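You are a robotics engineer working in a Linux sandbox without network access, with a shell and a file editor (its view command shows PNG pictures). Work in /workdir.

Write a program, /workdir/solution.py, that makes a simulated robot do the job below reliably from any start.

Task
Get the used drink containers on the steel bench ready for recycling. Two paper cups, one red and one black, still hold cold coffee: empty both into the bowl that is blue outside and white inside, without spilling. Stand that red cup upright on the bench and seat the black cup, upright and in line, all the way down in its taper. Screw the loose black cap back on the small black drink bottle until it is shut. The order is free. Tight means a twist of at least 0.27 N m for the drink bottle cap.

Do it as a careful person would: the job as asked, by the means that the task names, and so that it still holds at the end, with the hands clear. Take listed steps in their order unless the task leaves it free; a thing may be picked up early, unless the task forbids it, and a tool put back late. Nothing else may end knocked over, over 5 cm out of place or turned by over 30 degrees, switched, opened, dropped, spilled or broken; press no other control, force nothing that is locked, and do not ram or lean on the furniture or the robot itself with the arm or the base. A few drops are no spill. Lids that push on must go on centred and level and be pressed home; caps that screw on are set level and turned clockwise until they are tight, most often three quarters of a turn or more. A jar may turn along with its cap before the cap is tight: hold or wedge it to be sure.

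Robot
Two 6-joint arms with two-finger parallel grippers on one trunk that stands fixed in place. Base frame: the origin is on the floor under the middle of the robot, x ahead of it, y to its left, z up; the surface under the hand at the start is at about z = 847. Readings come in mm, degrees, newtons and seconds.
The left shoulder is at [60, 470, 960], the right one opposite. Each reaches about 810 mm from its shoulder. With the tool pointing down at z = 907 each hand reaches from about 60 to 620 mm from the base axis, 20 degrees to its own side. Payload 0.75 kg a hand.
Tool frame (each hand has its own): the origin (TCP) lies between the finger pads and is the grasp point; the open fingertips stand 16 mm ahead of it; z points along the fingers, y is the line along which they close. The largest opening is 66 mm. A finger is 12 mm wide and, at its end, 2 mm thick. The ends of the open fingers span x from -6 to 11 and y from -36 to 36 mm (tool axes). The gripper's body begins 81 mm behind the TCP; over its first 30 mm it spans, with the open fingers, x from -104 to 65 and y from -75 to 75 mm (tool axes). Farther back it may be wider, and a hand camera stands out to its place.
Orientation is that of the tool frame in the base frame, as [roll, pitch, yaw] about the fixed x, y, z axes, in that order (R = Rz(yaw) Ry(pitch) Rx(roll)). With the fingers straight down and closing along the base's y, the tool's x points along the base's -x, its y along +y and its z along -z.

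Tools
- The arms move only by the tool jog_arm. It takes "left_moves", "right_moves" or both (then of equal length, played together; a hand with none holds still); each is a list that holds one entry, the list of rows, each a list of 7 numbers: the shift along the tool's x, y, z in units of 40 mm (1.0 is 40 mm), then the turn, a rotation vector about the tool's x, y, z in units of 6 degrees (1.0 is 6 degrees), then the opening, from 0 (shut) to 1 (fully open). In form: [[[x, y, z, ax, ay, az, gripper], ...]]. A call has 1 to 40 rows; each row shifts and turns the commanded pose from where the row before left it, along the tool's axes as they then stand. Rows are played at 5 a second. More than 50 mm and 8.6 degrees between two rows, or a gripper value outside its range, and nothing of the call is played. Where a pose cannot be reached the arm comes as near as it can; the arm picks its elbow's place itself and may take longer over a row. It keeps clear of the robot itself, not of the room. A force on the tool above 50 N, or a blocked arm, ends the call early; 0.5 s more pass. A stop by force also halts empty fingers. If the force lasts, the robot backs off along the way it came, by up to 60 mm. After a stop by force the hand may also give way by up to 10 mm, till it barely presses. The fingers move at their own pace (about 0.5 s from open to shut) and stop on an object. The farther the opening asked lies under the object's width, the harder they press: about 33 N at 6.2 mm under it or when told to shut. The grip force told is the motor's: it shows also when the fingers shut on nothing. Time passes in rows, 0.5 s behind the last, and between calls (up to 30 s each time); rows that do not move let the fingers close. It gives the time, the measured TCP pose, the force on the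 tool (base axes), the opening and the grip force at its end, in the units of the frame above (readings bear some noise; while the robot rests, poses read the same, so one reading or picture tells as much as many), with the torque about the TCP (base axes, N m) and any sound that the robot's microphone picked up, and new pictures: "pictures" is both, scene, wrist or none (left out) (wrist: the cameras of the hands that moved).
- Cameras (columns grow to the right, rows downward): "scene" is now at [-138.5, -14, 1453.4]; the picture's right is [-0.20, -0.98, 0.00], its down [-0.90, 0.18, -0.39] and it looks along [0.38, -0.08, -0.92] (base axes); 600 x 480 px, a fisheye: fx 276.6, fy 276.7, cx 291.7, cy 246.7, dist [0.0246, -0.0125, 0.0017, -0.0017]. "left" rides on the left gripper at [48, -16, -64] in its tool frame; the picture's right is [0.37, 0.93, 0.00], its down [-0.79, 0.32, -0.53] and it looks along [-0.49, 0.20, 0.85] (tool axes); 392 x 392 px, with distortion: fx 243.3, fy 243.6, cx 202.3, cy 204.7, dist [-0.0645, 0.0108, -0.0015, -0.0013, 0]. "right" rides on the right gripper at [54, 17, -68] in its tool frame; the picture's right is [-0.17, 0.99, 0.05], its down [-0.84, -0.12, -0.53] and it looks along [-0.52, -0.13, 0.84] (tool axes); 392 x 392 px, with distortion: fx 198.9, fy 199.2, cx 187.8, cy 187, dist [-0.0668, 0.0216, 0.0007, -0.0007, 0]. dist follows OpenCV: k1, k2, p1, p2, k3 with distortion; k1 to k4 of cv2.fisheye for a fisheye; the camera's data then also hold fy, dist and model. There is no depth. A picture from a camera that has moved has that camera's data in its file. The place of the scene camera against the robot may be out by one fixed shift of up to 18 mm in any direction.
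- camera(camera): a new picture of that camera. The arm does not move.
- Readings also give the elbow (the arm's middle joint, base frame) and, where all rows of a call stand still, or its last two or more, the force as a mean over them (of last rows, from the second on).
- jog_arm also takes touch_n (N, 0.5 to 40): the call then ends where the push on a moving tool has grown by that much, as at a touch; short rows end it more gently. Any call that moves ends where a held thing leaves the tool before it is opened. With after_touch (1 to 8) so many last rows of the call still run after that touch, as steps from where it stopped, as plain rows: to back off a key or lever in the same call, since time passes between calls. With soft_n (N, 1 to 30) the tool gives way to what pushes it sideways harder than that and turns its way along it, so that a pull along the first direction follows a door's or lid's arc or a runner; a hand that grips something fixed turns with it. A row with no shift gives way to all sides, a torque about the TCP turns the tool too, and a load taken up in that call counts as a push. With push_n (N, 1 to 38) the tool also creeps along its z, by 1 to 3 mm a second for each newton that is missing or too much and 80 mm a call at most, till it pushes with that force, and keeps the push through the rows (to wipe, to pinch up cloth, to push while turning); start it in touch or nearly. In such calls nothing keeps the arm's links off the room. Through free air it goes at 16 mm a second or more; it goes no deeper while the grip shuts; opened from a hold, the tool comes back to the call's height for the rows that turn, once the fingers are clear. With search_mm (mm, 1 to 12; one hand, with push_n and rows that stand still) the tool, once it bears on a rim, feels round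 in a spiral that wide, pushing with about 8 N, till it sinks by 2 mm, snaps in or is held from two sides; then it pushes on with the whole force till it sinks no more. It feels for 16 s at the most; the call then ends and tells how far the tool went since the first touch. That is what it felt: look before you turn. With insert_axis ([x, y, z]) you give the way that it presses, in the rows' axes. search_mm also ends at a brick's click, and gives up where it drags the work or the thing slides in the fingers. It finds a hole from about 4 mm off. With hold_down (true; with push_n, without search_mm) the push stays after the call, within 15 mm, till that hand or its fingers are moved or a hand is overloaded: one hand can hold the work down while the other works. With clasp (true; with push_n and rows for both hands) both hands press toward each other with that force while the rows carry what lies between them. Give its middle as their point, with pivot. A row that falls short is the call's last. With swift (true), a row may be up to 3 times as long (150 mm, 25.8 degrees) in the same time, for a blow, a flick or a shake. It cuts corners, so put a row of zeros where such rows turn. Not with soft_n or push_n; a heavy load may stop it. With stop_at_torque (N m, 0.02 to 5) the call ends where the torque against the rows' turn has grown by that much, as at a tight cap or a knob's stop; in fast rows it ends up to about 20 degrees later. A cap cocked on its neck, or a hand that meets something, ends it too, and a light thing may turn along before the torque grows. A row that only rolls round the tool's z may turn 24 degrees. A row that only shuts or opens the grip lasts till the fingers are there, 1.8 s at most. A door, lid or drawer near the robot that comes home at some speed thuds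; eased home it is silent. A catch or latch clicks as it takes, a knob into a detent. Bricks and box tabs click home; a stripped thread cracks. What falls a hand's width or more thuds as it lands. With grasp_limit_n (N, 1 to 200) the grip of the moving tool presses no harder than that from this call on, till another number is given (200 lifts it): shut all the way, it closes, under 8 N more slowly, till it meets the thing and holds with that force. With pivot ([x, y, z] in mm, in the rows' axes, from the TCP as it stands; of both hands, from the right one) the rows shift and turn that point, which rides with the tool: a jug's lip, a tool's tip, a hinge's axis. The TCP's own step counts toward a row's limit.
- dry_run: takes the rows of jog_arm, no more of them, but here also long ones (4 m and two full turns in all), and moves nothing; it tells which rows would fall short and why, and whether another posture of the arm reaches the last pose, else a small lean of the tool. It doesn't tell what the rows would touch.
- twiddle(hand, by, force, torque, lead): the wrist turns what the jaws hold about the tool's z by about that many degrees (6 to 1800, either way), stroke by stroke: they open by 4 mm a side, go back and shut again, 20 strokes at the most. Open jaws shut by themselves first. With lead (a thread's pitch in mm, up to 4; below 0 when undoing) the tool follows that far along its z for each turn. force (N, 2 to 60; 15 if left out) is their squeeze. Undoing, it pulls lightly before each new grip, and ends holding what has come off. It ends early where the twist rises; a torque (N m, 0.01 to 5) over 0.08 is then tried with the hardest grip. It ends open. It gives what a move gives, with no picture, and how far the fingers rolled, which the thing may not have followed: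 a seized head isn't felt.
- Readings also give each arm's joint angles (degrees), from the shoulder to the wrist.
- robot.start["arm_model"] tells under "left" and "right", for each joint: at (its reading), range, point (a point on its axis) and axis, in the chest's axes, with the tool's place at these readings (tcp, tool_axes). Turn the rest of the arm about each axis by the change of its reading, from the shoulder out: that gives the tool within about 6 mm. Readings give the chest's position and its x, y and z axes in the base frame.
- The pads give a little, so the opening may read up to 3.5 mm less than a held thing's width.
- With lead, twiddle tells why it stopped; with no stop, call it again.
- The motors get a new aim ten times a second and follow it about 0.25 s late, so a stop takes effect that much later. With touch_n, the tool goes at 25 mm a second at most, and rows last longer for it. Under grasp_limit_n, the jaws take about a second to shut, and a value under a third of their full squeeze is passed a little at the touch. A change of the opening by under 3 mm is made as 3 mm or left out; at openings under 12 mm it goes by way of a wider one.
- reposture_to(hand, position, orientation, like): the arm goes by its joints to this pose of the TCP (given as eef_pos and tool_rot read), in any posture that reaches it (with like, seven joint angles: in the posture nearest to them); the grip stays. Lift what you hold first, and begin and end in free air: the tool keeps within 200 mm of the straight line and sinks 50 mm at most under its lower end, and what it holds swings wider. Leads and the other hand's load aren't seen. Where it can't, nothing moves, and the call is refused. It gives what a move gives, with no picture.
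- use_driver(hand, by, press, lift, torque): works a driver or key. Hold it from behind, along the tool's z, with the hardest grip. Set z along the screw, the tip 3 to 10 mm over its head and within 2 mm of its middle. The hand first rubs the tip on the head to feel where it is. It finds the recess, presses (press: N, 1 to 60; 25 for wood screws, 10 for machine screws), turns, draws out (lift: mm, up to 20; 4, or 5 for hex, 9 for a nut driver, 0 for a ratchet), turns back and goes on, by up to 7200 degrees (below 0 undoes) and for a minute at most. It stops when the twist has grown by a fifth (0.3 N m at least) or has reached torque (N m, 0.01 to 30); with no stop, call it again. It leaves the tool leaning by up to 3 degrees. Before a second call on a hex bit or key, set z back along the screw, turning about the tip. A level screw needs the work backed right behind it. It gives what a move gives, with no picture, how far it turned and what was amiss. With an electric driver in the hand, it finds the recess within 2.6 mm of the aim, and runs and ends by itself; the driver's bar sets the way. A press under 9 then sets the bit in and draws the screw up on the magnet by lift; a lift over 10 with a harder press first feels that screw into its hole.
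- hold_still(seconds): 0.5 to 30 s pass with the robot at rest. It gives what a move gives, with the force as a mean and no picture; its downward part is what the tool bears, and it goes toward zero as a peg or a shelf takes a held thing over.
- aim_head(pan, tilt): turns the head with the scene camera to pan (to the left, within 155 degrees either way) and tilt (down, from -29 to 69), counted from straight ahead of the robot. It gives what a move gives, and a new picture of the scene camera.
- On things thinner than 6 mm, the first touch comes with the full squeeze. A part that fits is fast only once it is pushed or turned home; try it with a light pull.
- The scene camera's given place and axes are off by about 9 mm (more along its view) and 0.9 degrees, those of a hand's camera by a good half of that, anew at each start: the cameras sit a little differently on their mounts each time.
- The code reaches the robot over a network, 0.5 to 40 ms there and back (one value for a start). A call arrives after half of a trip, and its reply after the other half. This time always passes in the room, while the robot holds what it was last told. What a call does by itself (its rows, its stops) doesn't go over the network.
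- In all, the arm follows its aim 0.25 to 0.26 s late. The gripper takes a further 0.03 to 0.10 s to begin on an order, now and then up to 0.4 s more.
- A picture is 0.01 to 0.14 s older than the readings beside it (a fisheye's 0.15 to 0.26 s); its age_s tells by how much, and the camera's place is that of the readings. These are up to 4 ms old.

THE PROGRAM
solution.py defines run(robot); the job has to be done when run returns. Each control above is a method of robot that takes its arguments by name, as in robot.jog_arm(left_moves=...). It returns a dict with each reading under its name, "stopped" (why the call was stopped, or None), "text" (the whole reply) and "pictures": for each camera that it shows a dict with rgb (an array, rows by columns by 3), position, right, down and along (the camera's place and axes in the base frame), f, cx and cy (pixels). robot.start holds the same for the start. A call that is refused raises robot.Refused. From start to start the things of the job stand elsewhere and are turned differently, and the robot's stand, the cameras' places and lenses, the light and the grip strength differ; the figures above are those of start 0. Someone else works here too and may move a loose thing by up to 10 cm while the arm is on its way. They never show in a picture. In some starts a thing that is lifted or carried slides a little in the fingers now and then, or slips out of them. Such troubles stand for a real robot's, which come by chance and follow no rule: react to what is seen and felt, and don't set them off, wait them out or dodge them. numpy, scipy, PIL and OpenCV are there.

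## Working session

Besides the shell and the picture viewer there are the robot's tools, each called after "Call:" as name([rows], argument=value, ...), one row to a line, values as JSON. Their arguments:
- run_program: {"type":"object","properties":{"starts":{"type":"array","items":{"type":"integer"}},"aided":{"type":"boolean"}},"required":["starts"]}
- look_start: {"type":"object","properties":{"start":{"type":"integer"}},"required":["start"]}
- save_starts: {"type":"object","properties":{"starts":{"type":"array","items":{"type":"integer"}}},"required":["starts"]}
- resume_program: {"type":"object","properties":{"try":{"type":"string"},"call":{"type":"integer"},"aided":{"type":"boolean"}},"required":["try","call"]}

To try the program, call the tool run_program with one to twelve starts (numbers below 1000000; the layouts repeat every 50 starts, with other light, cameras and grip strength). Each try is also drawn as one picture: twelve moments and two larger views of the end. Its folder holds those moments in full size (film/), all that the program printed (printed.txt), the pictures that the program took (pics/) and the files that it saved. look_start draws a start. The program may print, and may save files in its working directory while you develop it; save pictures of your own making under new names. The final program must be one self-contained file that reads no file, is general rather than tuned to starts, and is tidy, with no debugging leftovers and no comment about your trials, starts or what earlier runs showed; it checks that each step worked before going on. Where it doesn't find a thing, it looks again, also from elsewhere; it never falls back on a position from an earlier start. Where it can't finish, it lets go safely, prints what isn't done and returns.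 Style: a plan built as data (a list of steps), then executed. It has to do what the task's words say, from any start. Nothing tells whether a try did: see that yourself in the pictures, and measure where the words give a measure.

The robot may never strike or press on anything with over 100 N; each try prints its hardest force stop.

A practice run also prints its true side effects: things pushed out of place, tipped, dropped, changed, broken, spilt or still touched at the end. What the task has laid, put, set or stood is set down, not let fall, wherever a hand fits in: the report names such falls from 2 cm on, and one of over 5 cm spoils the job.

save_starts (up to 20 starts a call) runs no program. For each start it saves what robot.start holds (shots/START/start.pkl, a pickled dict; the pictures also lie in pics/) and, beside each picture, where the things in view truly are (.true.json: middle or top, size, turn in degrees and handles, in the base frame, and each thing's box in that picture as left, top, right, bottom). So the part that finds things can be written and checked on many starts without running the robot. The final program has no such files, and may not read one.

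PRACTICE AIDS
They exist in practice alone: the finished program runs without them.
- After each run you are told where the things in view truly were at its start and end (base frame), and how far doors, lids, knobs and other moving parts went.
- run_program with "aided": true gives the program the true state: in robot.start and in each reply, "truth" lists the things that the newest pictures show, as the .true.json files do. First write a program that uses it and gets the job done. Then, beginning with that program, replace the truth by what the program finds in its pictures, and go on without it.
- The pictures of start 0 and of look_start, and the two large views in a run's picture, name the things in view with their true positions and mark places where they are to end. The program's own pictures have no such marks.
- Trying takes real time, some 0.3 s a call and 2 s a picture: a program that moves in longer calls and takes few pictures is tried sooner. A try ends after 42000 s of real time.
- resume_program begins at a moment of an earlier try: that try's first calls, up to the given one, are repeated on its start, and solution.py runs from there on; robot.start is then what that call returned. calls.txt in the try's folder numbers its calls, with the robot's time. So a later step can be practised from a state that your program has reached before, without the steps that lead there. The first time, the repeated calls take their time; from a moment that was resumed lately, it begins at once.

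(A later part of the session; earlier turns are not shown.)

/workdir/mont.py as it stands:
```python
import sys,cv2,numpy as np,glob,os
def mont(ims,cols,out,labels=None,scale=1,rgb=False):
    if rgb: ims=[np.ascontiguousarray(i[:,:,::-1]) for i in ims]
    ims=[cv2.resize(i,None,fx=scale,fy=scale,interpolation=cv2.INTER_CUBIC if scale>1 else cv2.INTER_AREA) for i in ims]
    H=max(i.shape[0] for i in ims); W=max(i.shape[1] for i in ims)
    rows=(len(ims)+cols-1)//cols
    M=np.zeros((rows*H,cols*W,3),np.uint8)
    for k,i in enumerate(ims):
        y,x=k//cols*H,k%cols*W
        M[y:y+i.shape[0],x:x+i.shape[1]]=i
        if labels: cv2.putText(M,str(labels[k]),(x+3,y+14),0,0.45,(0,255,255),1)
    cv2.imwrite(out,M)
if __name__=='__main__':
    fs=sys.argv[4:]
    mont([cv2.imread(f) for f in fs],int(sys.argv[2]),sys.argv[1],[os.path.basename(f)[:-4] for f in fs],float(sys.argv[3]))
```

Call:
run_program(starts=[107,157,207,100,102,111,113,115,117,120,121,132], aided=true)

```text
start 107: the program ran to its end; ended at 588 s after 406 calls; force stops 0; side effects: none; picture: runs/046_start107/film.png
truly, at the start (base frame, mm): used paper cup middle [411.0, -1.0, 881.0], turned -54.0 degrees; used bowl middle [592.0, -1.0, 885.0], turned -85.0 degrees; steel bench top top [730.0, 446.0, 851.0], turned -95.0 degrees; used paper cup middle [373.0, 134.0, 881.0], turned 51.0 degrees; empty drink bottle middle [592.0, -137.0, 932.0], turned -99.0 degrees; drink bottle cap middle [437.0, -108.0, 857.0], turned -67.0 degrees
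truly, at the end (base frame, mm): used paper cup middle [379.0, 21.0, 881.0], turned -41.0 degrees; used bowl middle [592.0, -1.0, 885.0], turned -85.0 degrees; steel bench top top [730.0, 446.0, 851.0], turned -95.0 degrees; used paper cup middle [379.0, 21.0, 909.0], turned 52.0 degrees; empty drink bottle middle [576.0, -128.0, 932.0], turned 171.0 degrees
truly, parts that move: steel bench drawer slides from 0 (shut) to 605 (open) mm: 0 at the start, 0 to 0 on the way, 0 at the end
Trying to set the cap on the bottle: the right hand doesn't see the cap where it should be
All steps are done.

start 157: the program ran to its end; ended at 523 s after 321 calls; force stops 0; side effects: none; picture: runs/046_start157/film.png
truly, at the start (base frame, mm): used paper cup middle [411.0, -1.0, 881.0], turned -54.0 degrees; used bowl middle [592.0, -1.0, 885.0], turned -85.0 degrees; steel bench top top [730.0, 446.0, 851.0], turned -95.0 degrees; used paper cup middle [373.0, 134.0, 881.0], turned 51.0 degrees; empty drink bottle middle [592.0, -137.0, 932.0], turned -99.0 degrees; drink bottle cap middle [437.0, -108.0, 857.0], turned -67.0 degrees
truly, at the end (base frame, mm): used paper cup middle [361.0, 21.0, 881.0], turned 32.0 degrees; used bowl middle [592.0, -1.0, 885.0], turned -85.0 degrees; steel bench top top [730.0, 446.0, 851.0], turned -95.0 degrees; used paper cup middle [361.0, 21.0, 909.0], turned 50.0 degrees; empty drink bottle middle [592.0, -129.0, 932.0], turned -112.0 degrees
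truly, parts that move: steel bench drawer slides from 0 (shut) to 605 (open) mm: 0 at the start, 0 to 0 on the way, 0 at the end
All steps are done.

start 207: the program ran to its end; ended at 526 s after 349 calls; force stops 0; side effects: none; picture: runs/046_start207/film.png
truly, at the start (base frame, mm): used paper cup middle [411.0, -1.0, 881.0], turned -54.0 degrees; used bowl middle [592.0, -1.0, 885.0], turned -85.0 degrees; steel bench top top [730.0, 446.0, 851.0], turned -95.0 degrees; used paper cup middle [373.0, 134.0, 881.0], turned 51.0 degrees; empty drink bottle middle [592.0, -137.0, 932.0], turned -99.0 degrees; drink bottle cap middle [437.0, -108.0, 857.0], turned -67.0 degrees
truly, at the end (base frame, mm): used paper cup middle [385.0, 7.0, 881.0], turned 38.0 degrees; used bowl middle [592.0, -1.0, 885.0], turned -85.0 degrees; steel bench top top [730.0, 446.0, 851.0], turned -95.0 degrees; used paper cup middle [385.0, 7.0, 908.0], turned 39.0 degrees; empty drink bottle middle [593.0, -148.0, 932.0], turned -120.0 degrees; drink bottle cap middle [593.0, -148.0, 1011.0], turned -95.0 degrees
truly, parts that move: steel bench drawer slides from 0 (shut) to 605 (open) mm: 0 at the start, 0 to 0 on the way, 0 at the end
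All steps are done.

start 100: the program ran to its end; ended at 483 s after 294 calls; force stops 0; side effects: none; picture: runs/046_start100/film.png
truly, at the start (base frame, mm): used paper cup middle [308.0, -20.0, 877.0], turned 144.0 degrees; used bowl middle [492.0, 151.0, 881.0], turned 179.0 degrees; steel bench top top [619.0, 475.0, 847.0], turned -89.0 degrees; used paper cup middle [339.0, 201.0, 877.0], turned -5.0 degrees; empty drink bottle middle [569.0, -38.0, 928.0], turned -125.0 degrees; drink bottle cap middle [399.0, -126.0, 853.0], turned -89.0 degrees
truly, at the end (base frame, mm): used paper cup middle [303.0, -2.0, 877.0], turned 144.0 degrees; used bowl middle [492.0, 151.0, 881.0], turned 179.0 degrees; steel bench top top [619.0, 475.0, 847.0], turned -89.0 degrees; used paper cup middle [303.0, -2.0, 904.0], turned -141.0 degrees; empty drink bottle middle [556.0, -30.0, 928.0], turned -150.0 degrees; used fork middle [538.0, 404.0, 858.0], turned -83.0 degrees
truly, parts that move: steel bench drawer slides from 0 (shut) to 605 (open) mm: 0 at the start, 0 to 0 on the way, 0 at the end
All steps are done.

start 102: the program ran to its end; ended at 411 s after 282 calls; force stops 0; side effects: none; picture: runs/046_start102/film.png
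truly, at the start (base frame, mm): used paper cup middle [480.0, 131.0, 888.0], turned -131.0 degrees; used bowl middle [546.0, 9.0, 893.0], turned 122.0 degrees; steel bench top top [1023.0, 182.0, 859.0], turned -135.0 degrees; used paper cup middle [605.0, 222.0, 888.0], turned 5.0 degrees; empty drink bottle middle [455.0, -240.0, 940.0], turned -141.0 degrees; drink bottle cap middle [447.0, -66.0, 865.0], turned 169.0 degrees
truly, at the end (base frame, mm): used paper cup middle [432.0, 44.0, 888.0], turned -38.0 degrees; used bowl middle [546.0, 9.0, 893.0], turned 122.0 degrees; steel bench top top [1023.0, 182.0, 859.0], turned -135.0 degrees; used paper cup middle [432.0, 44.0, 916.0], turned 63.0 degrees; empty drink bottle middle [413.0, -153.0, 940.0], turned 157.0 degrees; dryer start button middle [548.0, -601.0, 1199.0], slid to -0.0 (shut 0.0, open 4.0); drink bottle cap middle [413.0, -153.0, 1018.0], turned 90.0 degrees
truly, parts that move: dryer start button slides from 0 (shut) to 4 (open) mm: -0 at the start, -0 to -0 on the way, -0 at the end; steel bench drawer slides from 0 (shut) to 605 (open) mm: 0 at the start, 0 to 0 on the way, 0 at the end
All steps are done.

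start 111: the program ran to its end; ended at 575 s after 382 calls; force stops 0; side effects: litter cup tipped; litter cup tipped; picture: runs/046_start111/film.png
truly, at the start (base frame, mm): used paper cup middle [515.0, 90.0, 882.0], turned 68.0 degrees; used bowl middle [535.0, 267.0, 887.0], turned 169.0 degrees; steel bench top top [617.0, 669.0, 853.0], turned -85.0 degrees; used paper cup middle [369.0, 197.0, 882.0], turned 166.0 degrees; empty drink bottle middle [542.0, -8.0, 934.0], turned 54.0 degrees; drink bottle cap middle [434.0, 49.0, 859.0], turned -137.0 degrees
truly, at the end (base frame, mm): used paper cup middle [411.0, 30.0, 876.0], turned -113.0 degrees; used bowl middle [535.0, 267.0, 887.0], turned 169.0 degrees; steel bench top top [617.0, 669.0, 853.0], turned -85.0 degrees; used paper cup middle [365.0, 40.0, 878.0], turned -94.0 degrees; empty drink bottle middle [537.0, -7.0, 934.0], turned -25.0 degrees; used fork middle [523.0, 469.0, 864.0], turned -83.0 degrees; used teaspoon middle [615.0, 498.0, 860.0], turned -80.0 degrees
truly, parts that move: steel bench drawer slides from 0 (shut) to 605 (open) mm: 0 at the start, 0 to 0 on the way, 0 at the end
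Trying to press the black cup home: the left hand doesn't see the red cup where it should be
Trying to press the black cup home: the left hand doesn't see the red cup where it should be
Trying to press the black cup home: the left hand doesn't see the red cup where it should be
Trying to press the black cup home: the left hand doesn't see the red cup where it should be
Trying to press the black cup home: the left hand doesn't see the red cup where it should be
Trying to press the black cup home: the left hand doesn't see the red cup where it should be
Not done: press the black cup home

start 113: the program ran to its end; ended at 577 s after 393 calls; force stops 0; side effects: none; picture: runs/046_start113/film.png
truly, at the start (base frame, mm): used paper cup middle [312.0, -62.0, 887.0], turned 83.0 degrees; used bowl middle [531.0, -49.0, 892.0], turned 83.0 degrees; steel bench top top [618.0, 431.0, 858.0], turned -87.0 degrees; used paper cup middle [334.0, 62.0, 887.0], turned 81.0 degrees; empty drink bottle middle [619.0, -241.0, 939.0], turned 1.0 degrees; drink bottle cap middle [390.0, -169.0, 864.0], turned -74.0 degrees; used fork middle [495.0, 288.0, 869.0], turned -72.0 degrees
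truly, at the end (base frame, mm): used paper cup middle [409.0, -105.0, 887.0], turned -52.0 degrees; used bowl middle [531.0, -49.0, 892.0], turned 83.0 degrees; steel bench top top [618.0, 431.0, 858.0], turned -87.0 degrees; used paper cup middle [409.0, -105.0, 914.0], turned -26.0 degrees; empty drink bottle middle [615.0, -258.0, 939.0], turned -82.0 degrees; drink bottle cap middle [615.0, -258.0, 1017.0], turned -157.0 degrees; used fork middle [495.0, 288.0, 869.0], turned -72.0 degrees
truly, parts that move: steel bench drawer slides from 0 (shut) to 605 (open) mm: 0 at the start, 0 to 0 on the way, 0 at the end; dryer start button slides from 0 (shut) to 4 (open) mm: -0 at the start, -0 to -0 on the way, -0 at the end
Trying to empty the red cup: the right hand can't pour into the bowl
While clearing the hands: the red cup isn't standing where it was set down
All steps are done.

start 115: the program ran to its end; ended at 429 s after 289 calls; force stops 0; side effects: none; picture: runs/046_start115/film.png
truly, at the start (base frame, mm): used paper cup middle [362.0, -140.0, 887.0], turned -159.0 degrees; used bowl middle [514.0, 55.0, 892.0], turned 99.0 degrees; steel bench top top [727.0, 402.0, 858.0], turned -96.0 degrees; used paper cup middle [355.0, 72.0, 887.0], turned 63.0 degrees; empty drink bottle middle [521.0, -251.0, 939.0], turned -59.0 degrees
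truly, at the end (base frame, mm): used paper cup middle [371.0, -54.0, 887.0], turned -137.0 degrees; used bowl middle [514.0, 55.0, 892.0], turned 99.0 degrees; steel bench top top [727.0, 402.0, 858.0], turned -96.0 degrees; used paper cup middle [371.0, -54.0, 915.0], turned 37.0 degrees; empty drink bottle middle [522.0, -277.0, 939.0], turned 47.0 degrees; drink bottle cap middle [522.0, -277.0, 1017.0], turned -44.0 degrees
truly, parts that move: steel bench drawer slides from 0 (shut) to 605 (open) mm: 0 at the start, 0 to 0 on the way, 0 at the end
All steps are done.

start 117: the program ran to its end; ended at 468 s after 287 calls; force stops 0; side effects: none; picture: runs/046_start117/film.png
truly, at the start (base frame, mm): used paper cup middle [282.0, -101.0, 885.0], turned -12.0 degrees; used bowl middle [512.0, 31.0, 889.0], turned -85.0 degrees; steel bench top top [634.0, 399.0, 855.0], turned -95.0 degrees; used paper cup middle [332.0, 12.0, 885.0], turned 0.0 degrees; empty drink bottle middle [490.0, -264.0, 936.0], turned 90.0 degrees; drink bottle cap middle [343.0, -178.0, 861.0], turned -123.0 degrees; used fork middle [487.0, 254.0, 866.0], turned -130.0 degrees
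truly, at the end (base frame, mm): used paper cup middle [374.0, 81.0, 885.0], turned -84.0 degrees; used bowl middle [512.0, 31.0, 889.0], turned -85.0 degrees; steel bench top top [634.0, 399.0, 855.0], turned -95.0 degrees; used paper cup middle [374.0, 81.0, 912.0], turned -6.0 degrees; empty drink bottle middle [476.0, -265.0, 936.0], turned -45.0 degrees; drink bottle cap middle [476.0, -265.0, 1015.0], turned -144.0 degrees; used fork middle [487.0, 254.0, 866.0], turned -130.0 degrees
truly, parts that move: steel bench drawer slides from 0 (shut) to 605 (open) mm: 0 at the start, 0 to 0 on the way, 0 at the end; dryer start button slides from 0 (shut) to 4 (open) mm: -0 at the start, -0 to -0 on the way, -0 at the end
All steps are done.

start 120: the program ran to its end; ended at 461 s after 301 calls; force stops 0; side effects: none; picture: runs/046_start120/film.png
truly, at the start (base frame, mm): used paper cup middle [352.0, -44.0, 885.0], turned -103.0 degrees; used bowl middle [517.0, 66.0, 890.0], turned 86.0 degrees; steel bench top top [627.0, 389.0, 856.0], turned -88.0 degrees; used paper cup middle [290.0, 156.0, 885.0], turned -92.0 degrees; empty drink bottle middle [504.0, -285.0, 937.0], turned 17.0 degrees; drink bottle cap middle [396.0, -214.0, 862.0], turned -147.0 degrees; used fork middle [456.0, 300.0, 867.0], turned -51.0 degrees
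truly, at the end (base frame, mm): used paper cup middle [330.0, -4.0, 885.0], turned -84.0 degrees; used bowl middle [517.0, 66.0, 890.0], turned 86.0 degrees; steel bench top top [627.0, 389.0, 856.0], turned -88.0 degrees; used paper cup middle [330.0, -4.0, 913.0], turned -89.0 degrees; empty drink bottle middle [510.0, -282.0, 937.0], turned -111.0 degrees; drink bottle cap middle [510.0, -282.0, 1015.0], turned -157.0 degrees; used fork middle [456.0, 300.0, 867.0], turned -51.0 degrees
truly, parts that move: steel bench drawer slides from 0 (shut) to 605 (open) mm: 0 at the start, 0 to 0 on the way, 0 at the end; pump bottle of dish soap pump slides from 0 (shut) to 13 (open) mm: -0 at the start, -0 to -0 on the way, -0 at the end
All steps are done.

start 121: the program ran to its end; ended at 542 s after 366 calls; force stops 0; side effects: none; picture: runs/046_start121/film.png
truly, at the start (base frame, mm): used paper cup middle [450.0, -40.0, 875.0], turned 89.0 degrees; used bowl middle [585.0, -35.0, 880.0], turned -89.0 degrees; steel bench top top [710.0, 409.0, 846.0], turned -95.0 degrees; used paper cup middle [446.0, 185.0, 875.0], turned -28.0 degrees; empty drink bottle middle [494.0, -268.0, 927.0], turned 177.0 degrees; drink bottle cap middle [429.0, -167.0, 852.0], turned -144.0 degrees; used fork middle [565.0, 288.0, 857.0], turned -129.0 degrees
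truly, at the end (base frame, mm): used paper cup middle [439.0, -60.0, 875.0], turned 86.0 degrees; used bowl middle [585.0, -35.0, 880.0], turned -89.0 degrees; steel bench top top [710.0, 409.0, 846.0], turned -95.0 degrees; used paper cup middle [439.0, -60.0, 902.0], turned 53.0 degrees; empty drink bottle middle [485.0, -258.0, 927.0], turned 43.0 degrees; drink bottle cap middle [485.0, -258.0, 1005.0], turned 106.0 degrees; used fork middle [565.0, 288.0, 857.0], turned -129.0 degrees
truly, parts that move: steel bench drawer slides from 0 (shut) to 605 (open) mm: 0 at the start, 0 to 0 on the way, 0 at the end
Trying to put the black cup in the red one: the black cup didn't go into the red one
All steps are done.

start 132: the program ran to its end; ended at 469 s after 293 calls; force stops 0; side effects: none; picture: runs/046_start132/film.png
truly, at the start (base frame, mm): used paper cup middle [372.0, -37.0, 887.0], turned -6.0 degrees; used bowl middle [519.0, -20.0, 892.0], turned 166.0 degrees; steel bench top top [652.0, 393.0, 858.0], turned -92.0 degrees; used paper cup middle [431.0, 179.0, 887.0], turned -70.0 degrees; empty drink bottle middle [386.0, -257.0, 939.0], turned -135.0 degrees; drink bottle cap middle [376.0, -180.0, 864.0], turned -110.0 degrees; used fork middle [478.0, 264.0, 869.0], turned -45.0 degrees
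truly, at the end (base frame, mm): used paper cup middle [345.0, -2.0, 887.0], turned 2.0 degrees; used bowl middle [519.0, -20.0, 892.0], turned 166.0 degrees; steel bench top top [652.0, 393.0, 858.0], turned -92.0 degrees; used paper cup middle [345.0, -2.0, 915.0], turned -98.0 degrees; empty drink bottle middle [394.0, -256.0, 939.0], turned 93.0 degrees; drink bottle cap middle [394.0, -256.0, 1017.0], turned -122.0 degrees; used fork middle [478.0, 264.0, 869.0], turned -45.0 degrees
truly, parts that move: steel bench drawer slides from 0 (shut) to 605 (open) mm: 0 at the start, 0 to 0 on the way, 0 at the end
All steps are done.
```

```bash
cd /workdir && cp -r src src_046 && cat show.sh && grep -n -E "step|Trouble|nested|sits|pour |put |tilt" runs/046_start111/out.txt | cut -c1-170 | head -50
```

```text
#!/bin/bash
# show.sh RUNGLOB PATTERN
for R in runs/$1*; do echo "== $R"; grep -E "${2:-STEP|Trouble|Error|TEXT|shift}" $R/out.txt | sed 's/  */ /g' | cut -c1-${3:-150}; grep -E " c[0-9]+ t" $R/out.txt | tail -1 | cut -c1-30; done
4:  c3 t5 w5/0 aim_head r 0r {'pan': 0, 'tilt': 42} z1157.3 F [ 0.1  0.5 -1.2] gap 66.10 0.10  
285: pour left 0.90 [28.2 -1.0 58.0  3.0]
289: pour left 0.88 [-71.8   1.0  58.0   3.0]
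300: pour left 0.83 [38.3 -1.0 58.0  3.0]
307: tilt 108.15
310: put red cup 0.51 [524.0  98.3 853.6]
398: pour left 0.88 [-71.7   1.0  58.0   3.0]
404: pour left 0.84 [-71.7   1.0  58.0   3.0]
414: pour left 0.90 [-71.7   1.0  58.0   3.0]
420: tilt 108.03
422:STEP 106 put the black cup in the red one
443: nested [-1.5 -1.2 -2.1]
495: Trouble the left hand doesn't see the red cup where it should be
507: Trouble the left hand doesn't see the red cup where it should be
519: Trouble the left hand doesn't see the red cup where it should be
531: Trouble the left hand doesn't see the red cup where it should be
543: Trouble the left hand doesn't see the red cup where it should be
558: Trouble the left hand doesn't see the red cup where it should be
820:  over v95 TRUE cap-bottle [ 0.0 -1.0 92.0] yaw -38.0 -93.0 tilt 0 0 est err [8.7 8.5 1.2]
834:  edge 158.10 v96 TRUE cap-bottle [ 1.0  0.0 82.0] yaw -38.0 -93.0 tilt 0 0 est err [8.7 9.5 1.2]
837:  turned 4.80 v97 TRUE cap-bottle [-1.0  0.0 80.0] yaw -47.0 112.0 tilt 1 1 est err [ 7.7 10.5  1.2]
860:  regrip v98 TRUE cap-bottle [-1.0  0.0 80.0] yaw -47.0 112.0 tilt 1 1 est err [11.8  7.2  1.2]
863:  stroke 71.00 -0.06 v99 TRUE cap-bottle [-1.0  0.0 79.0] yaw -58.0 -114.0 tilt 0 2 est err [10.8 10.2  1.2]
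867:  twist 71.00 0.26 29.30 v100 TRUE cap-bottle [-1.0  1.0 78.0] yaw -58.0 -114.0 tilt 0 3 est err [ 9.8 10.2  1.2]
869:  twist 72.00 0.54 29.30 v101 TRUE cap-bottle [-1.0  1.0 78.0] yaw -58.0 -115.0 tilt 0 3 est err [ 9.8 10.2  1.2]
```

View /workdir/runs/046_start111/film.png

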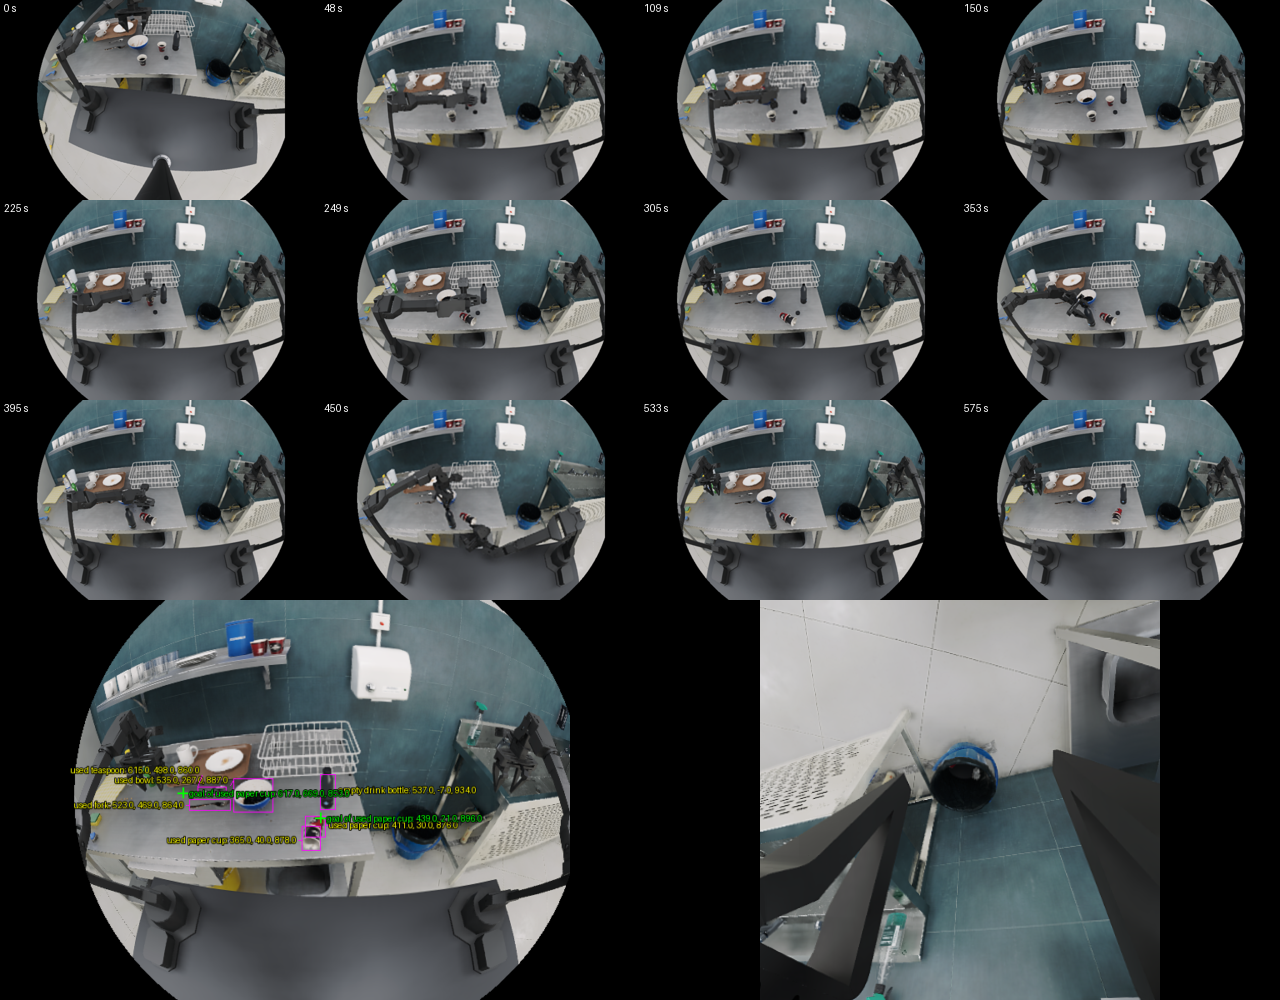

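```bash
cd /workdir && sed -n 416,496p runs/046_start111/out.txt | sed 's/  */ /g' | cut -c1-175
```

```text
 c103 t202 w3960/26 l 27r z960.8 F [-12.8 0.0 1.5] gap 41.60 3.20 
 c104 t206 w4013/26 hold_still r 0r {'seconds': 2.5} z1159.1 F [0.7 0.2 3.6] gap 66.10 0.00 
 c105 picture v33 left
 sight v33 left black cup ag 0.93 seen 0.69 chi -0 [-0.0 1.0 0.2 0.2 0.2 -0.2] 
 tilt 108.03
 c106 t212 w4140/26 l 30r z971.4 F [ 2.1 -1.1 3.9] gap 41.60 3.60 
STEP 106 put the black cup in the red one
 c107 t222 w4312/27 l 39r z961.4 F [ 1.2 -2.5 6.0] gap 40.30 4.40 
 c108 picture v34 left
 sight v34 left black cup ag 0.96 seen 0.65 chi -0 [-1.4 -0.5 -1.7 0.3 0.3 -0.3] 
 sight v34 left bowl ag 0.86 seen 0.46 chi 1 [ 1.2 2.2 1.3 -0.2 0.1 1.1] 
 sight v34 left red cup ag 0.89 seen 0.81 chi 2 [ 1.0 -2.9 3.1 1.7 0.4 -0.2] 
 c109 t225 w4369/27 l 13r z959.8 F [ 1.2 -2.9 5.2] gap 40.30 3.80 
 c110 picture v35 left
 sight v35 left black cup ag 1.00 seen 0.64 chi -0 [ 0.0 -0.1 -0.2 0.2 -0.3 -0.2] 
 sight v35 left bowl ag 0.83 seen 0.44 chi 0 [ 1.7 -0.1 1.2 0.4 0.1 0.1] 
 sight v35 left red cup ag 0.62 seen 0.60 chi 4 [-1.8 1.8 -4.4 1.7 0.1 -2.4] 
 c111 picture v36 scene
 sight v36 scene bowl ag 0.80 seen 0.68 chi 1 [-2.7 -1.4 2.2 3.4 -1.0 1.2] 
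 sight v36 scene bottle ag 1.00 seen 0.99 chi 1 [-0.1 0.1 0.6 -1.8 -0.1 0.1] 
 sight v36 scene red cup ag 0.76 seen 0.68 chi 0 [ 0.3 -0.3 -0.5 0.8 -0.2 0.3] 
 sight v36 scene cap ag 1.00 seen 1.00 chi 0 [-0.1 0.4 0.2 0.6 0.2 -0.2] 
 c112 t226 w4389/28 l 1r z959.5 F [ 2.0 0.6 -7.9] gap 40.30 4.00 
 settle left [-0.5 -0.0 -2.1] 0.50 [ 0.0 -0.0 0.0 -0.0 0.0 0.0]
 c113 t227 w4400/28 l 1r z962.1 F [-1.7 2.5 -7.5] gap 40.30 3.80 
 settle left [0.1 0.2 0.5] 0.34 [ 0.1 -0.0 -0.1 -0.2 0.2 0.0]
 c114 t229 w4436/28 l 9r z928.4 F [ 1.4 -2.8 5.4] gap 39.20 3.80 
 nested [-1.5 -1.2 -2.1]
 c115 picture v37 left
 sight v37 left black cup ag 0.60 seen 0.60 chi -0 [-3.4 0.0 -2.0 -0.2 -0.5 0.2] 
 c116 t235 w4537/28 l 2r z928.2 F [-7.0 8.9 -1.5] gap 45.00 0.00 
 c117 t238 w4570/28 l 8r z977.8 F [ 10.9 -15.3 -2.5] gap 45.20 0.00 
STEP 117 press the black cup home
 c118 t238 w4586/28 l 2r z978.2 F [ 12.1 -16.0 -2.2] gap 45.20 0.10 
 c119 t240 w4613/28 l 6r z1018.8 F [ 7.9 -15.3 -2.2] gap 45.20 0.00 
 c120 picture v38 left
 sight v38 left bowl ag 0.85 seen 1.00 chi 2 [ 2.1 -4.8 -0.3 2.1 0.6 -1.2] 
 sight v38 left bottle ag 0.88 seen 0.72 chi 2 [ 0.9 4.7 -1.8 -0.0 -0.0 0.2] 
 sight v38 left red cup ag 0.11 seen 0.95 chi 9 [-11.1 -2.7 2.9 -0.5 -0.0 -2.3] UNSUITED MISS
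 c121 picture v39 scene
 c122 t242 w4641/28 l 5r z976.4 F [-7.9 12.3 -0.1] gap 45.20 0.10 
 c123 picture v40 left
 sight v40 left bowl ag 0.86 seen 0.64 chi 1 [-0.8 -1.1 -2.9 1.3 0.4 -1.5] 
 sight v40 left bottle ag 0.84 seen 0.47 chi 6 [ 1.0 6.9 -3.3 0.1 -0.0 1.0] 
 sight v40 left red cup ag 0.54 seen 0.86 chi 5 [ 6.0 -3.7 0.9 1.4 0.4 0.0] MISS
 c124 picture v41 scene
 sight v40 left red cup ag 0.38 seen 0.82 chi 2 [-2.7 -5.5 7.3 4.0 1.0 0.7] MISS
 c125 t243 w4657/28 l 1r z976.0 F [ 5.0 -10.1 -2.8] gap 45.20 0.10 
 c126 picture v42 scene
 sight v42 scene bottle ag 0.99 seen 0.91 chi 1 [ 0.0 -0.1 0.6 -2.0 0.3 -0.3] 
 sight v42 scene cap ag 1.00 seen 1.00 chi 0 [-0.1 0.2 0.2 0.4 0.6 -0.7] 
 c127 t244 w4682/29 l 5r z1019.7 F [ 9.3 -15.1 -2.2] gap 45.40 0.10 
 c128 picture v43 left
 sight v43 left bowl ag 0.85 seen 1.00 chi 1 [ 0.2 -1.8 -1.3 1.6 0.5 -0.4] 
 sight v43 left bottle ag 0.85 seen 0.75 chi 1 [ 1.3 1.9 -1.8 -2.1 -0.5 -0.8] 
 sight v43 left red cup ag 0.12 seen 0.94 chi 8 [-9.4 0.9 -1.0 0.9 0.1 2.1] UNSUITED MISS
 c129 picture v44 scene
 c130 t246 w4709/29 l 5r z976.5 F [-9.0 10.9 0.6] gap 45.40 0.00 
 c131 picture v45 left
 sight v45 left bowl ag 0.88 seen 0.65 chi 1 [-0.2 -1.3 -1.0 1.2 0.4 -1.4] 
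 sight v45 left bottle ag 0.82 seen 0.47 chi 6 [ 0.7 6.8 -2.7 0.6 0.1 1.6] 
 sight v45 left red cup ag 0.52 seen 0.86 chi 9 [ 7.4 -4.1 -1.1 1.8 0.5 -0.7] MISS
 c132 picture v46 scene
 sight v45 left red cup ag 0.42 seen 0.82 chi 0 [-0.0 -0.1 1.2 1.2 0.3 0.9] MISS
 c133 t247 w4726/29 l 1r z978.1 F [ 6.4 -9.9 -4.5] gap 45.40 0.00 
 c134 picture v47 scene
 sight v47 scene bottle ag 1.00 seen 0.96 chi 1 [ 0.2 0.2 0.4 -1.8 0.1 -0.1] 
 sight v47 scene cap ag 1.00 seen 1.00 chi 0 [-0.2 0.2 0.2 0.8 0.2 -0.2] 
 c135 t248 w4753/29 l 5r z1020.9 F [ 8.0 -14.2 -2.2] gap 66.10 0.10 
 c136 picture v48 left
 sight v48 left bowl ag 0.86 seen 1.00 chi 1 [ 0.4 -1.8 -1.2 1.6 0.4 -0.3] 
 sight v48 left bottle ag 0.89 seen 0.66 chi 2 [ 1.5 0.7 -2.0 -2.7 -0.7 -0.7] 
 sight v48 left red cup ag 0.16 seen 1.00 chi 23 [-3.6 10.5 3.7 3.7 1.0 1.0] UNSUITED MISS
 c137 picture v49 scene
 c138 picture v50 scene
 sight v50 scene bottle ag 1.00 seen 1.00 chi 1 [ 0.4 -0.0 0.7 -2.1 0.2 -0.3] 
 sight v50 scene cap ag 0.24 seen 0.93 chi 7 [-3.7 3.5 -1.0 0.3 -1.3 1.5] UNSUITED MISS
 sight v50 scene cap ag 1.00 seen 1.00 chi 0 [ 0.5 -4.0 1.0 0.2 -0.3 0.4] 
 candidate cap [437.9 38.9 853.0] 0.50
 Trouble the left hand doesn't see the red cup where it should be
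 c139 t253 w4825/29 l 18r z1156.8 F [ -8.3 -1.5 -11.0] gap 66.10 0.10 
```

```bash
cd /workdir && cat devtail.py | head -120; cat views.py
```

```text
# ================================================================ development only
import re, pickle, traceback, time, base64, zlib
T0 = time.time()
np.set_printoptions(precision=1, suppress=True, linewidth=200, floatmode='fixed')
OUT = open('out.txt', 'w', buffering=1); DEVS = dict(n=0, views=[], truth=None, calls=[], snaps={})
def say(*a): print(*[f'{x:.2f}' if isinstance(x, (float, np.floating)) else x for x in a], file=OUT)
def trace(kind, *a):
    if kind == 'call':
        c, args, r = a; DEVS['n'] += 1
        h = args.get('hand') or ('left' if 'left_moves' in args else 'right')
        rows = args.get(h + '_moves', [[]])[0]
        text = [l for l in r['text'].split('\n') if l and not re.match(r'(clock|left_|right_|chest|head|left joints|right joints|truth)', l)]
        say(f"  c{DEVS['n']} t{r['clock']:.0f} w{time.time() - T0:.0f}/{time.process_time():.0f} {c if c != 'jog_arm' else ''} {h[0]} {len(rows)}r", {k: v for k, v in args.items() if 'moves' not in k} or '',
            'z%.1f' % r[h + '_eef_pos'][2], 'F', np.array(r[h + '_contact_force']), 'gap', r[h + '_finger_gap'], r[h + '_finger_force'], r['stopped'] or '', ('TEXT ' + ' | '.join(text)) if text else '')
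        DEVS['calls'].append((c, args, {k: v for k, v in r.items() if k != 'pictures'}))
        DEVS['snaps'][DEVS['n']] = snap()
    elif kind == 'sight':
        view, name, shape, fit, pose, mask, suits, red, miss, chi = a
        say(f'    sight v{vid(view)} {view.camera} {name} ag {fit.agreement:.2f} seen {fit.seen:.2f} chi {chi:.0f}', miss, '' if suits else 'UNSUITED', 'MISS' if not suits or chi > 25 or fit.agreement < FAIR_AGREEMENT else '')
        DEVS['views'][vid(view)][1].append((name, view.pixels(pose(shape.outline(pose.inverse().p, 60)[0])), view.pixels(fit.pose(shape.outline(fit.pose.inverse().p, 60)[0]))))
    elif kind == 'looks' or kind == 'candidate' and a[2] <= 0: pass
    elif kind == 'step': DEVS['snaps'][DEVS['n']] = snap(); say('STEP', DEVS['n'], *a)
    elif kind == 'sits':
        T = [t for t in [c for c in DEVS['calls'] if 'clock' in c[2]][-1][2].get('truth', []) if 'paper' in t['name']]
        say(' sits', a[0], *(('TRUE', np.subtract(T[1]['centre'], T[0]['centre']), T[0]['tilt'], T[1]['tilt']) if len(T) == 2 else ()))
    elif any(isinstance(x, Rig) for x in a): say(' ', kind, *[x for x in a if not isinstance(x, Rig)], truth_of('bottle', kind))
    else: say('   ' if kind in ('settle', 'candidate') else '', kind, *a)
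def truth_of(word, kind):
    g = DEVS['rig']
    if 'truth' not in g.robot.start: return ''
    h = next((h for h in HANDS if g.arms[h].engaged == 'bottle'), 'scene'); r = g.robot.camera(camera=h); DEVS['n'] += 1
    T = [t for t in r['truth'] if word in t['name']]; DEVS['calls'].append(('camera', dict(v=vid(View(h, r['pictures'][h], g.world.readings)), kind=kind), dict(truth=r['truth'])))
    return f"v{len(DEVS['views']) - 1} TRUE " + (f"cap-bottle {np.subtract(T[1]['centre'], T[0]['centre'])} yaw {T[0].get('yaw')} {T[1].get('yaw')} tilt {T[0]['tilt']} {T[1]['tilt']} est err {(g.world.place('bottle') - T[0]['centre'] + 81 * Z)}" if len(T) == 2 else '?')
def snap(full=True):
    g = DEVS['rig']; w = g.world; t = lambda p: (p.p.tolist(), p.R.tolist())
    return dict(rack=w.rack.round(4).tolist(), x=w.x.tolist(), P=w.P.tolist(), part=dict(w.part), mounts={h: t(m) for h, m in w.mounts.items()}, standing=list(w.standing), held={h: (n, t(p)) for h, (n, p) in w.held.items()},
                shapes={n: s.profile for n, s in w.shapes.items()}, homes={n: p.tolist() for n, p in g.homes.items()}, spots=np.array(g.bare_spots).round(1).tolist() if full else None, arms={h: (t(a.command), a.opening, a.sense.tolist(), a.trim.tolist(), a.engaged) for h, a in g.arms.items()})
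def restore(g, s):
    w = g.world; t = lambda p: Pose(np.array(p[0]), np.array(p[1]))
    w.x, w.P, w.part, w.standing = np.array(s['x']), np.array(s['P']), s['part'], s['standing']
    w.mounts = {h: t(m) for h, m in s['mounts'].items()}; w.held = {h: (n, t(p)) for h, (n, p) in s['held'].items()}; g.homes = {n: np.array(p) for n, p in s['homes'].items()}
    for n, p in s['shapes'].items(): w.shapes[n] = __import__('dataclasses').replace(w.shapes[n], profile=p)
    for h, a in s['arms'].items(): A = g.arms[h]; A.command, A.opening, A.sense, A.trim = t(a[0]), a[1], np.array(a[2]), np.array(a[3]); A.engaged = a[4]
    w.rack = np.array(s.get('rack', w.rack)); DEVS['n'] = s['n']; g.bare_spots = list(np.array(s['spots']))
def vid(view):
    for i, v in enumerate(DEVS['views']):
        if v[0] is view: return i
    DEVS['views'].append((view, [])); return len(DEVS['views']) - 1
_picture = Rig.picture
def _pic(self, camera):
    v = _picture(self, camera); DEVS['n'] += 1; say(f"  c{DEVS['n']} picture v{vid(v)} {camera}"); return v
Rig.picture = _pic
_init = Rig.__init__
def _ini(self, robot): _init(self, robot); DEVS['rig'] = self; 'RESUME' in globals() and restore(self, pickle.loads(zlib.decompress(base64.b64decode(RESUME))))
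Rig.__init__ = _ini
_run = run
def run(robot):
    try: _run(robot)
    except Exception: say(traceback.format_exc()); print(traceback.format_exc()[-400:])
    finally: pickle.dump(dict(views=[(v.camera, v.data, {h: (r.pose.p, r.pose.R, r.joints, r.gap) for h, r in v.readings.items()}, o) for v, o in DEVS['views']], calls=DEVS['calls'], snaps=DEVS['snaps'], mounts={h: (m.p, m.R) for h, m in DEVS['rig'].world.mounts.items()}, x=DEVS['rig'].world.x), open('log.pkl', 'wb'))
import sys,pickle,cv2,numpy as np
from mont import mont
# views.py cols scale run:i,j,k run:i-j
ims=[];lab=[];k=float(sys.argv[2])
for a in sys.argv[3:]:
    r,ii=a.split(':'); V=pickle.load(open(f'runs/{r}/log.pkl','rb'))['views']
    for t in ii.split(','):
        t=t.split('-')
        for i in range(int(t[0]),min(int(t[-1])+1,len(V))):
            c,d,_,o=V[i]; im=cv2.resize(d['rgb'],None,fx=k*(1.3 if c=='scene' else 1),fy=k*(1.3 if c=='scene' else 1),interpolation=cv2.INTER_CUBIC); kk=k*(1.3 if c=='scene' else 1)
            im=(255*(im/255.)**.7).astype(np.uint8)
            for n,p,f in o[:8]:
                for P,col in ((p,(0,255,0)),(f,(255,0,0))):
                    for u in P[::2] if col[1] else P: cv2.circle(im,((u+.5)*kk-.5).round().astype(int).tolist(),0 if k<1.2 else 1,col,-1)
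            if c=='scene': im=im[int(90*kk):int(391*kk),int(150*kk):int(451*kk)]
            ims.append(im); lab.append(f'{r[4:]} v{i} {c}')
mont(ims,int(sys.argv[1]),'tmp/a.png',lab,rgb=True)
```

```bash
cd /workdir && python3 views.py 3 1.3 046_start111:33,34,35,37,38,40
```

```text
(no output)
```

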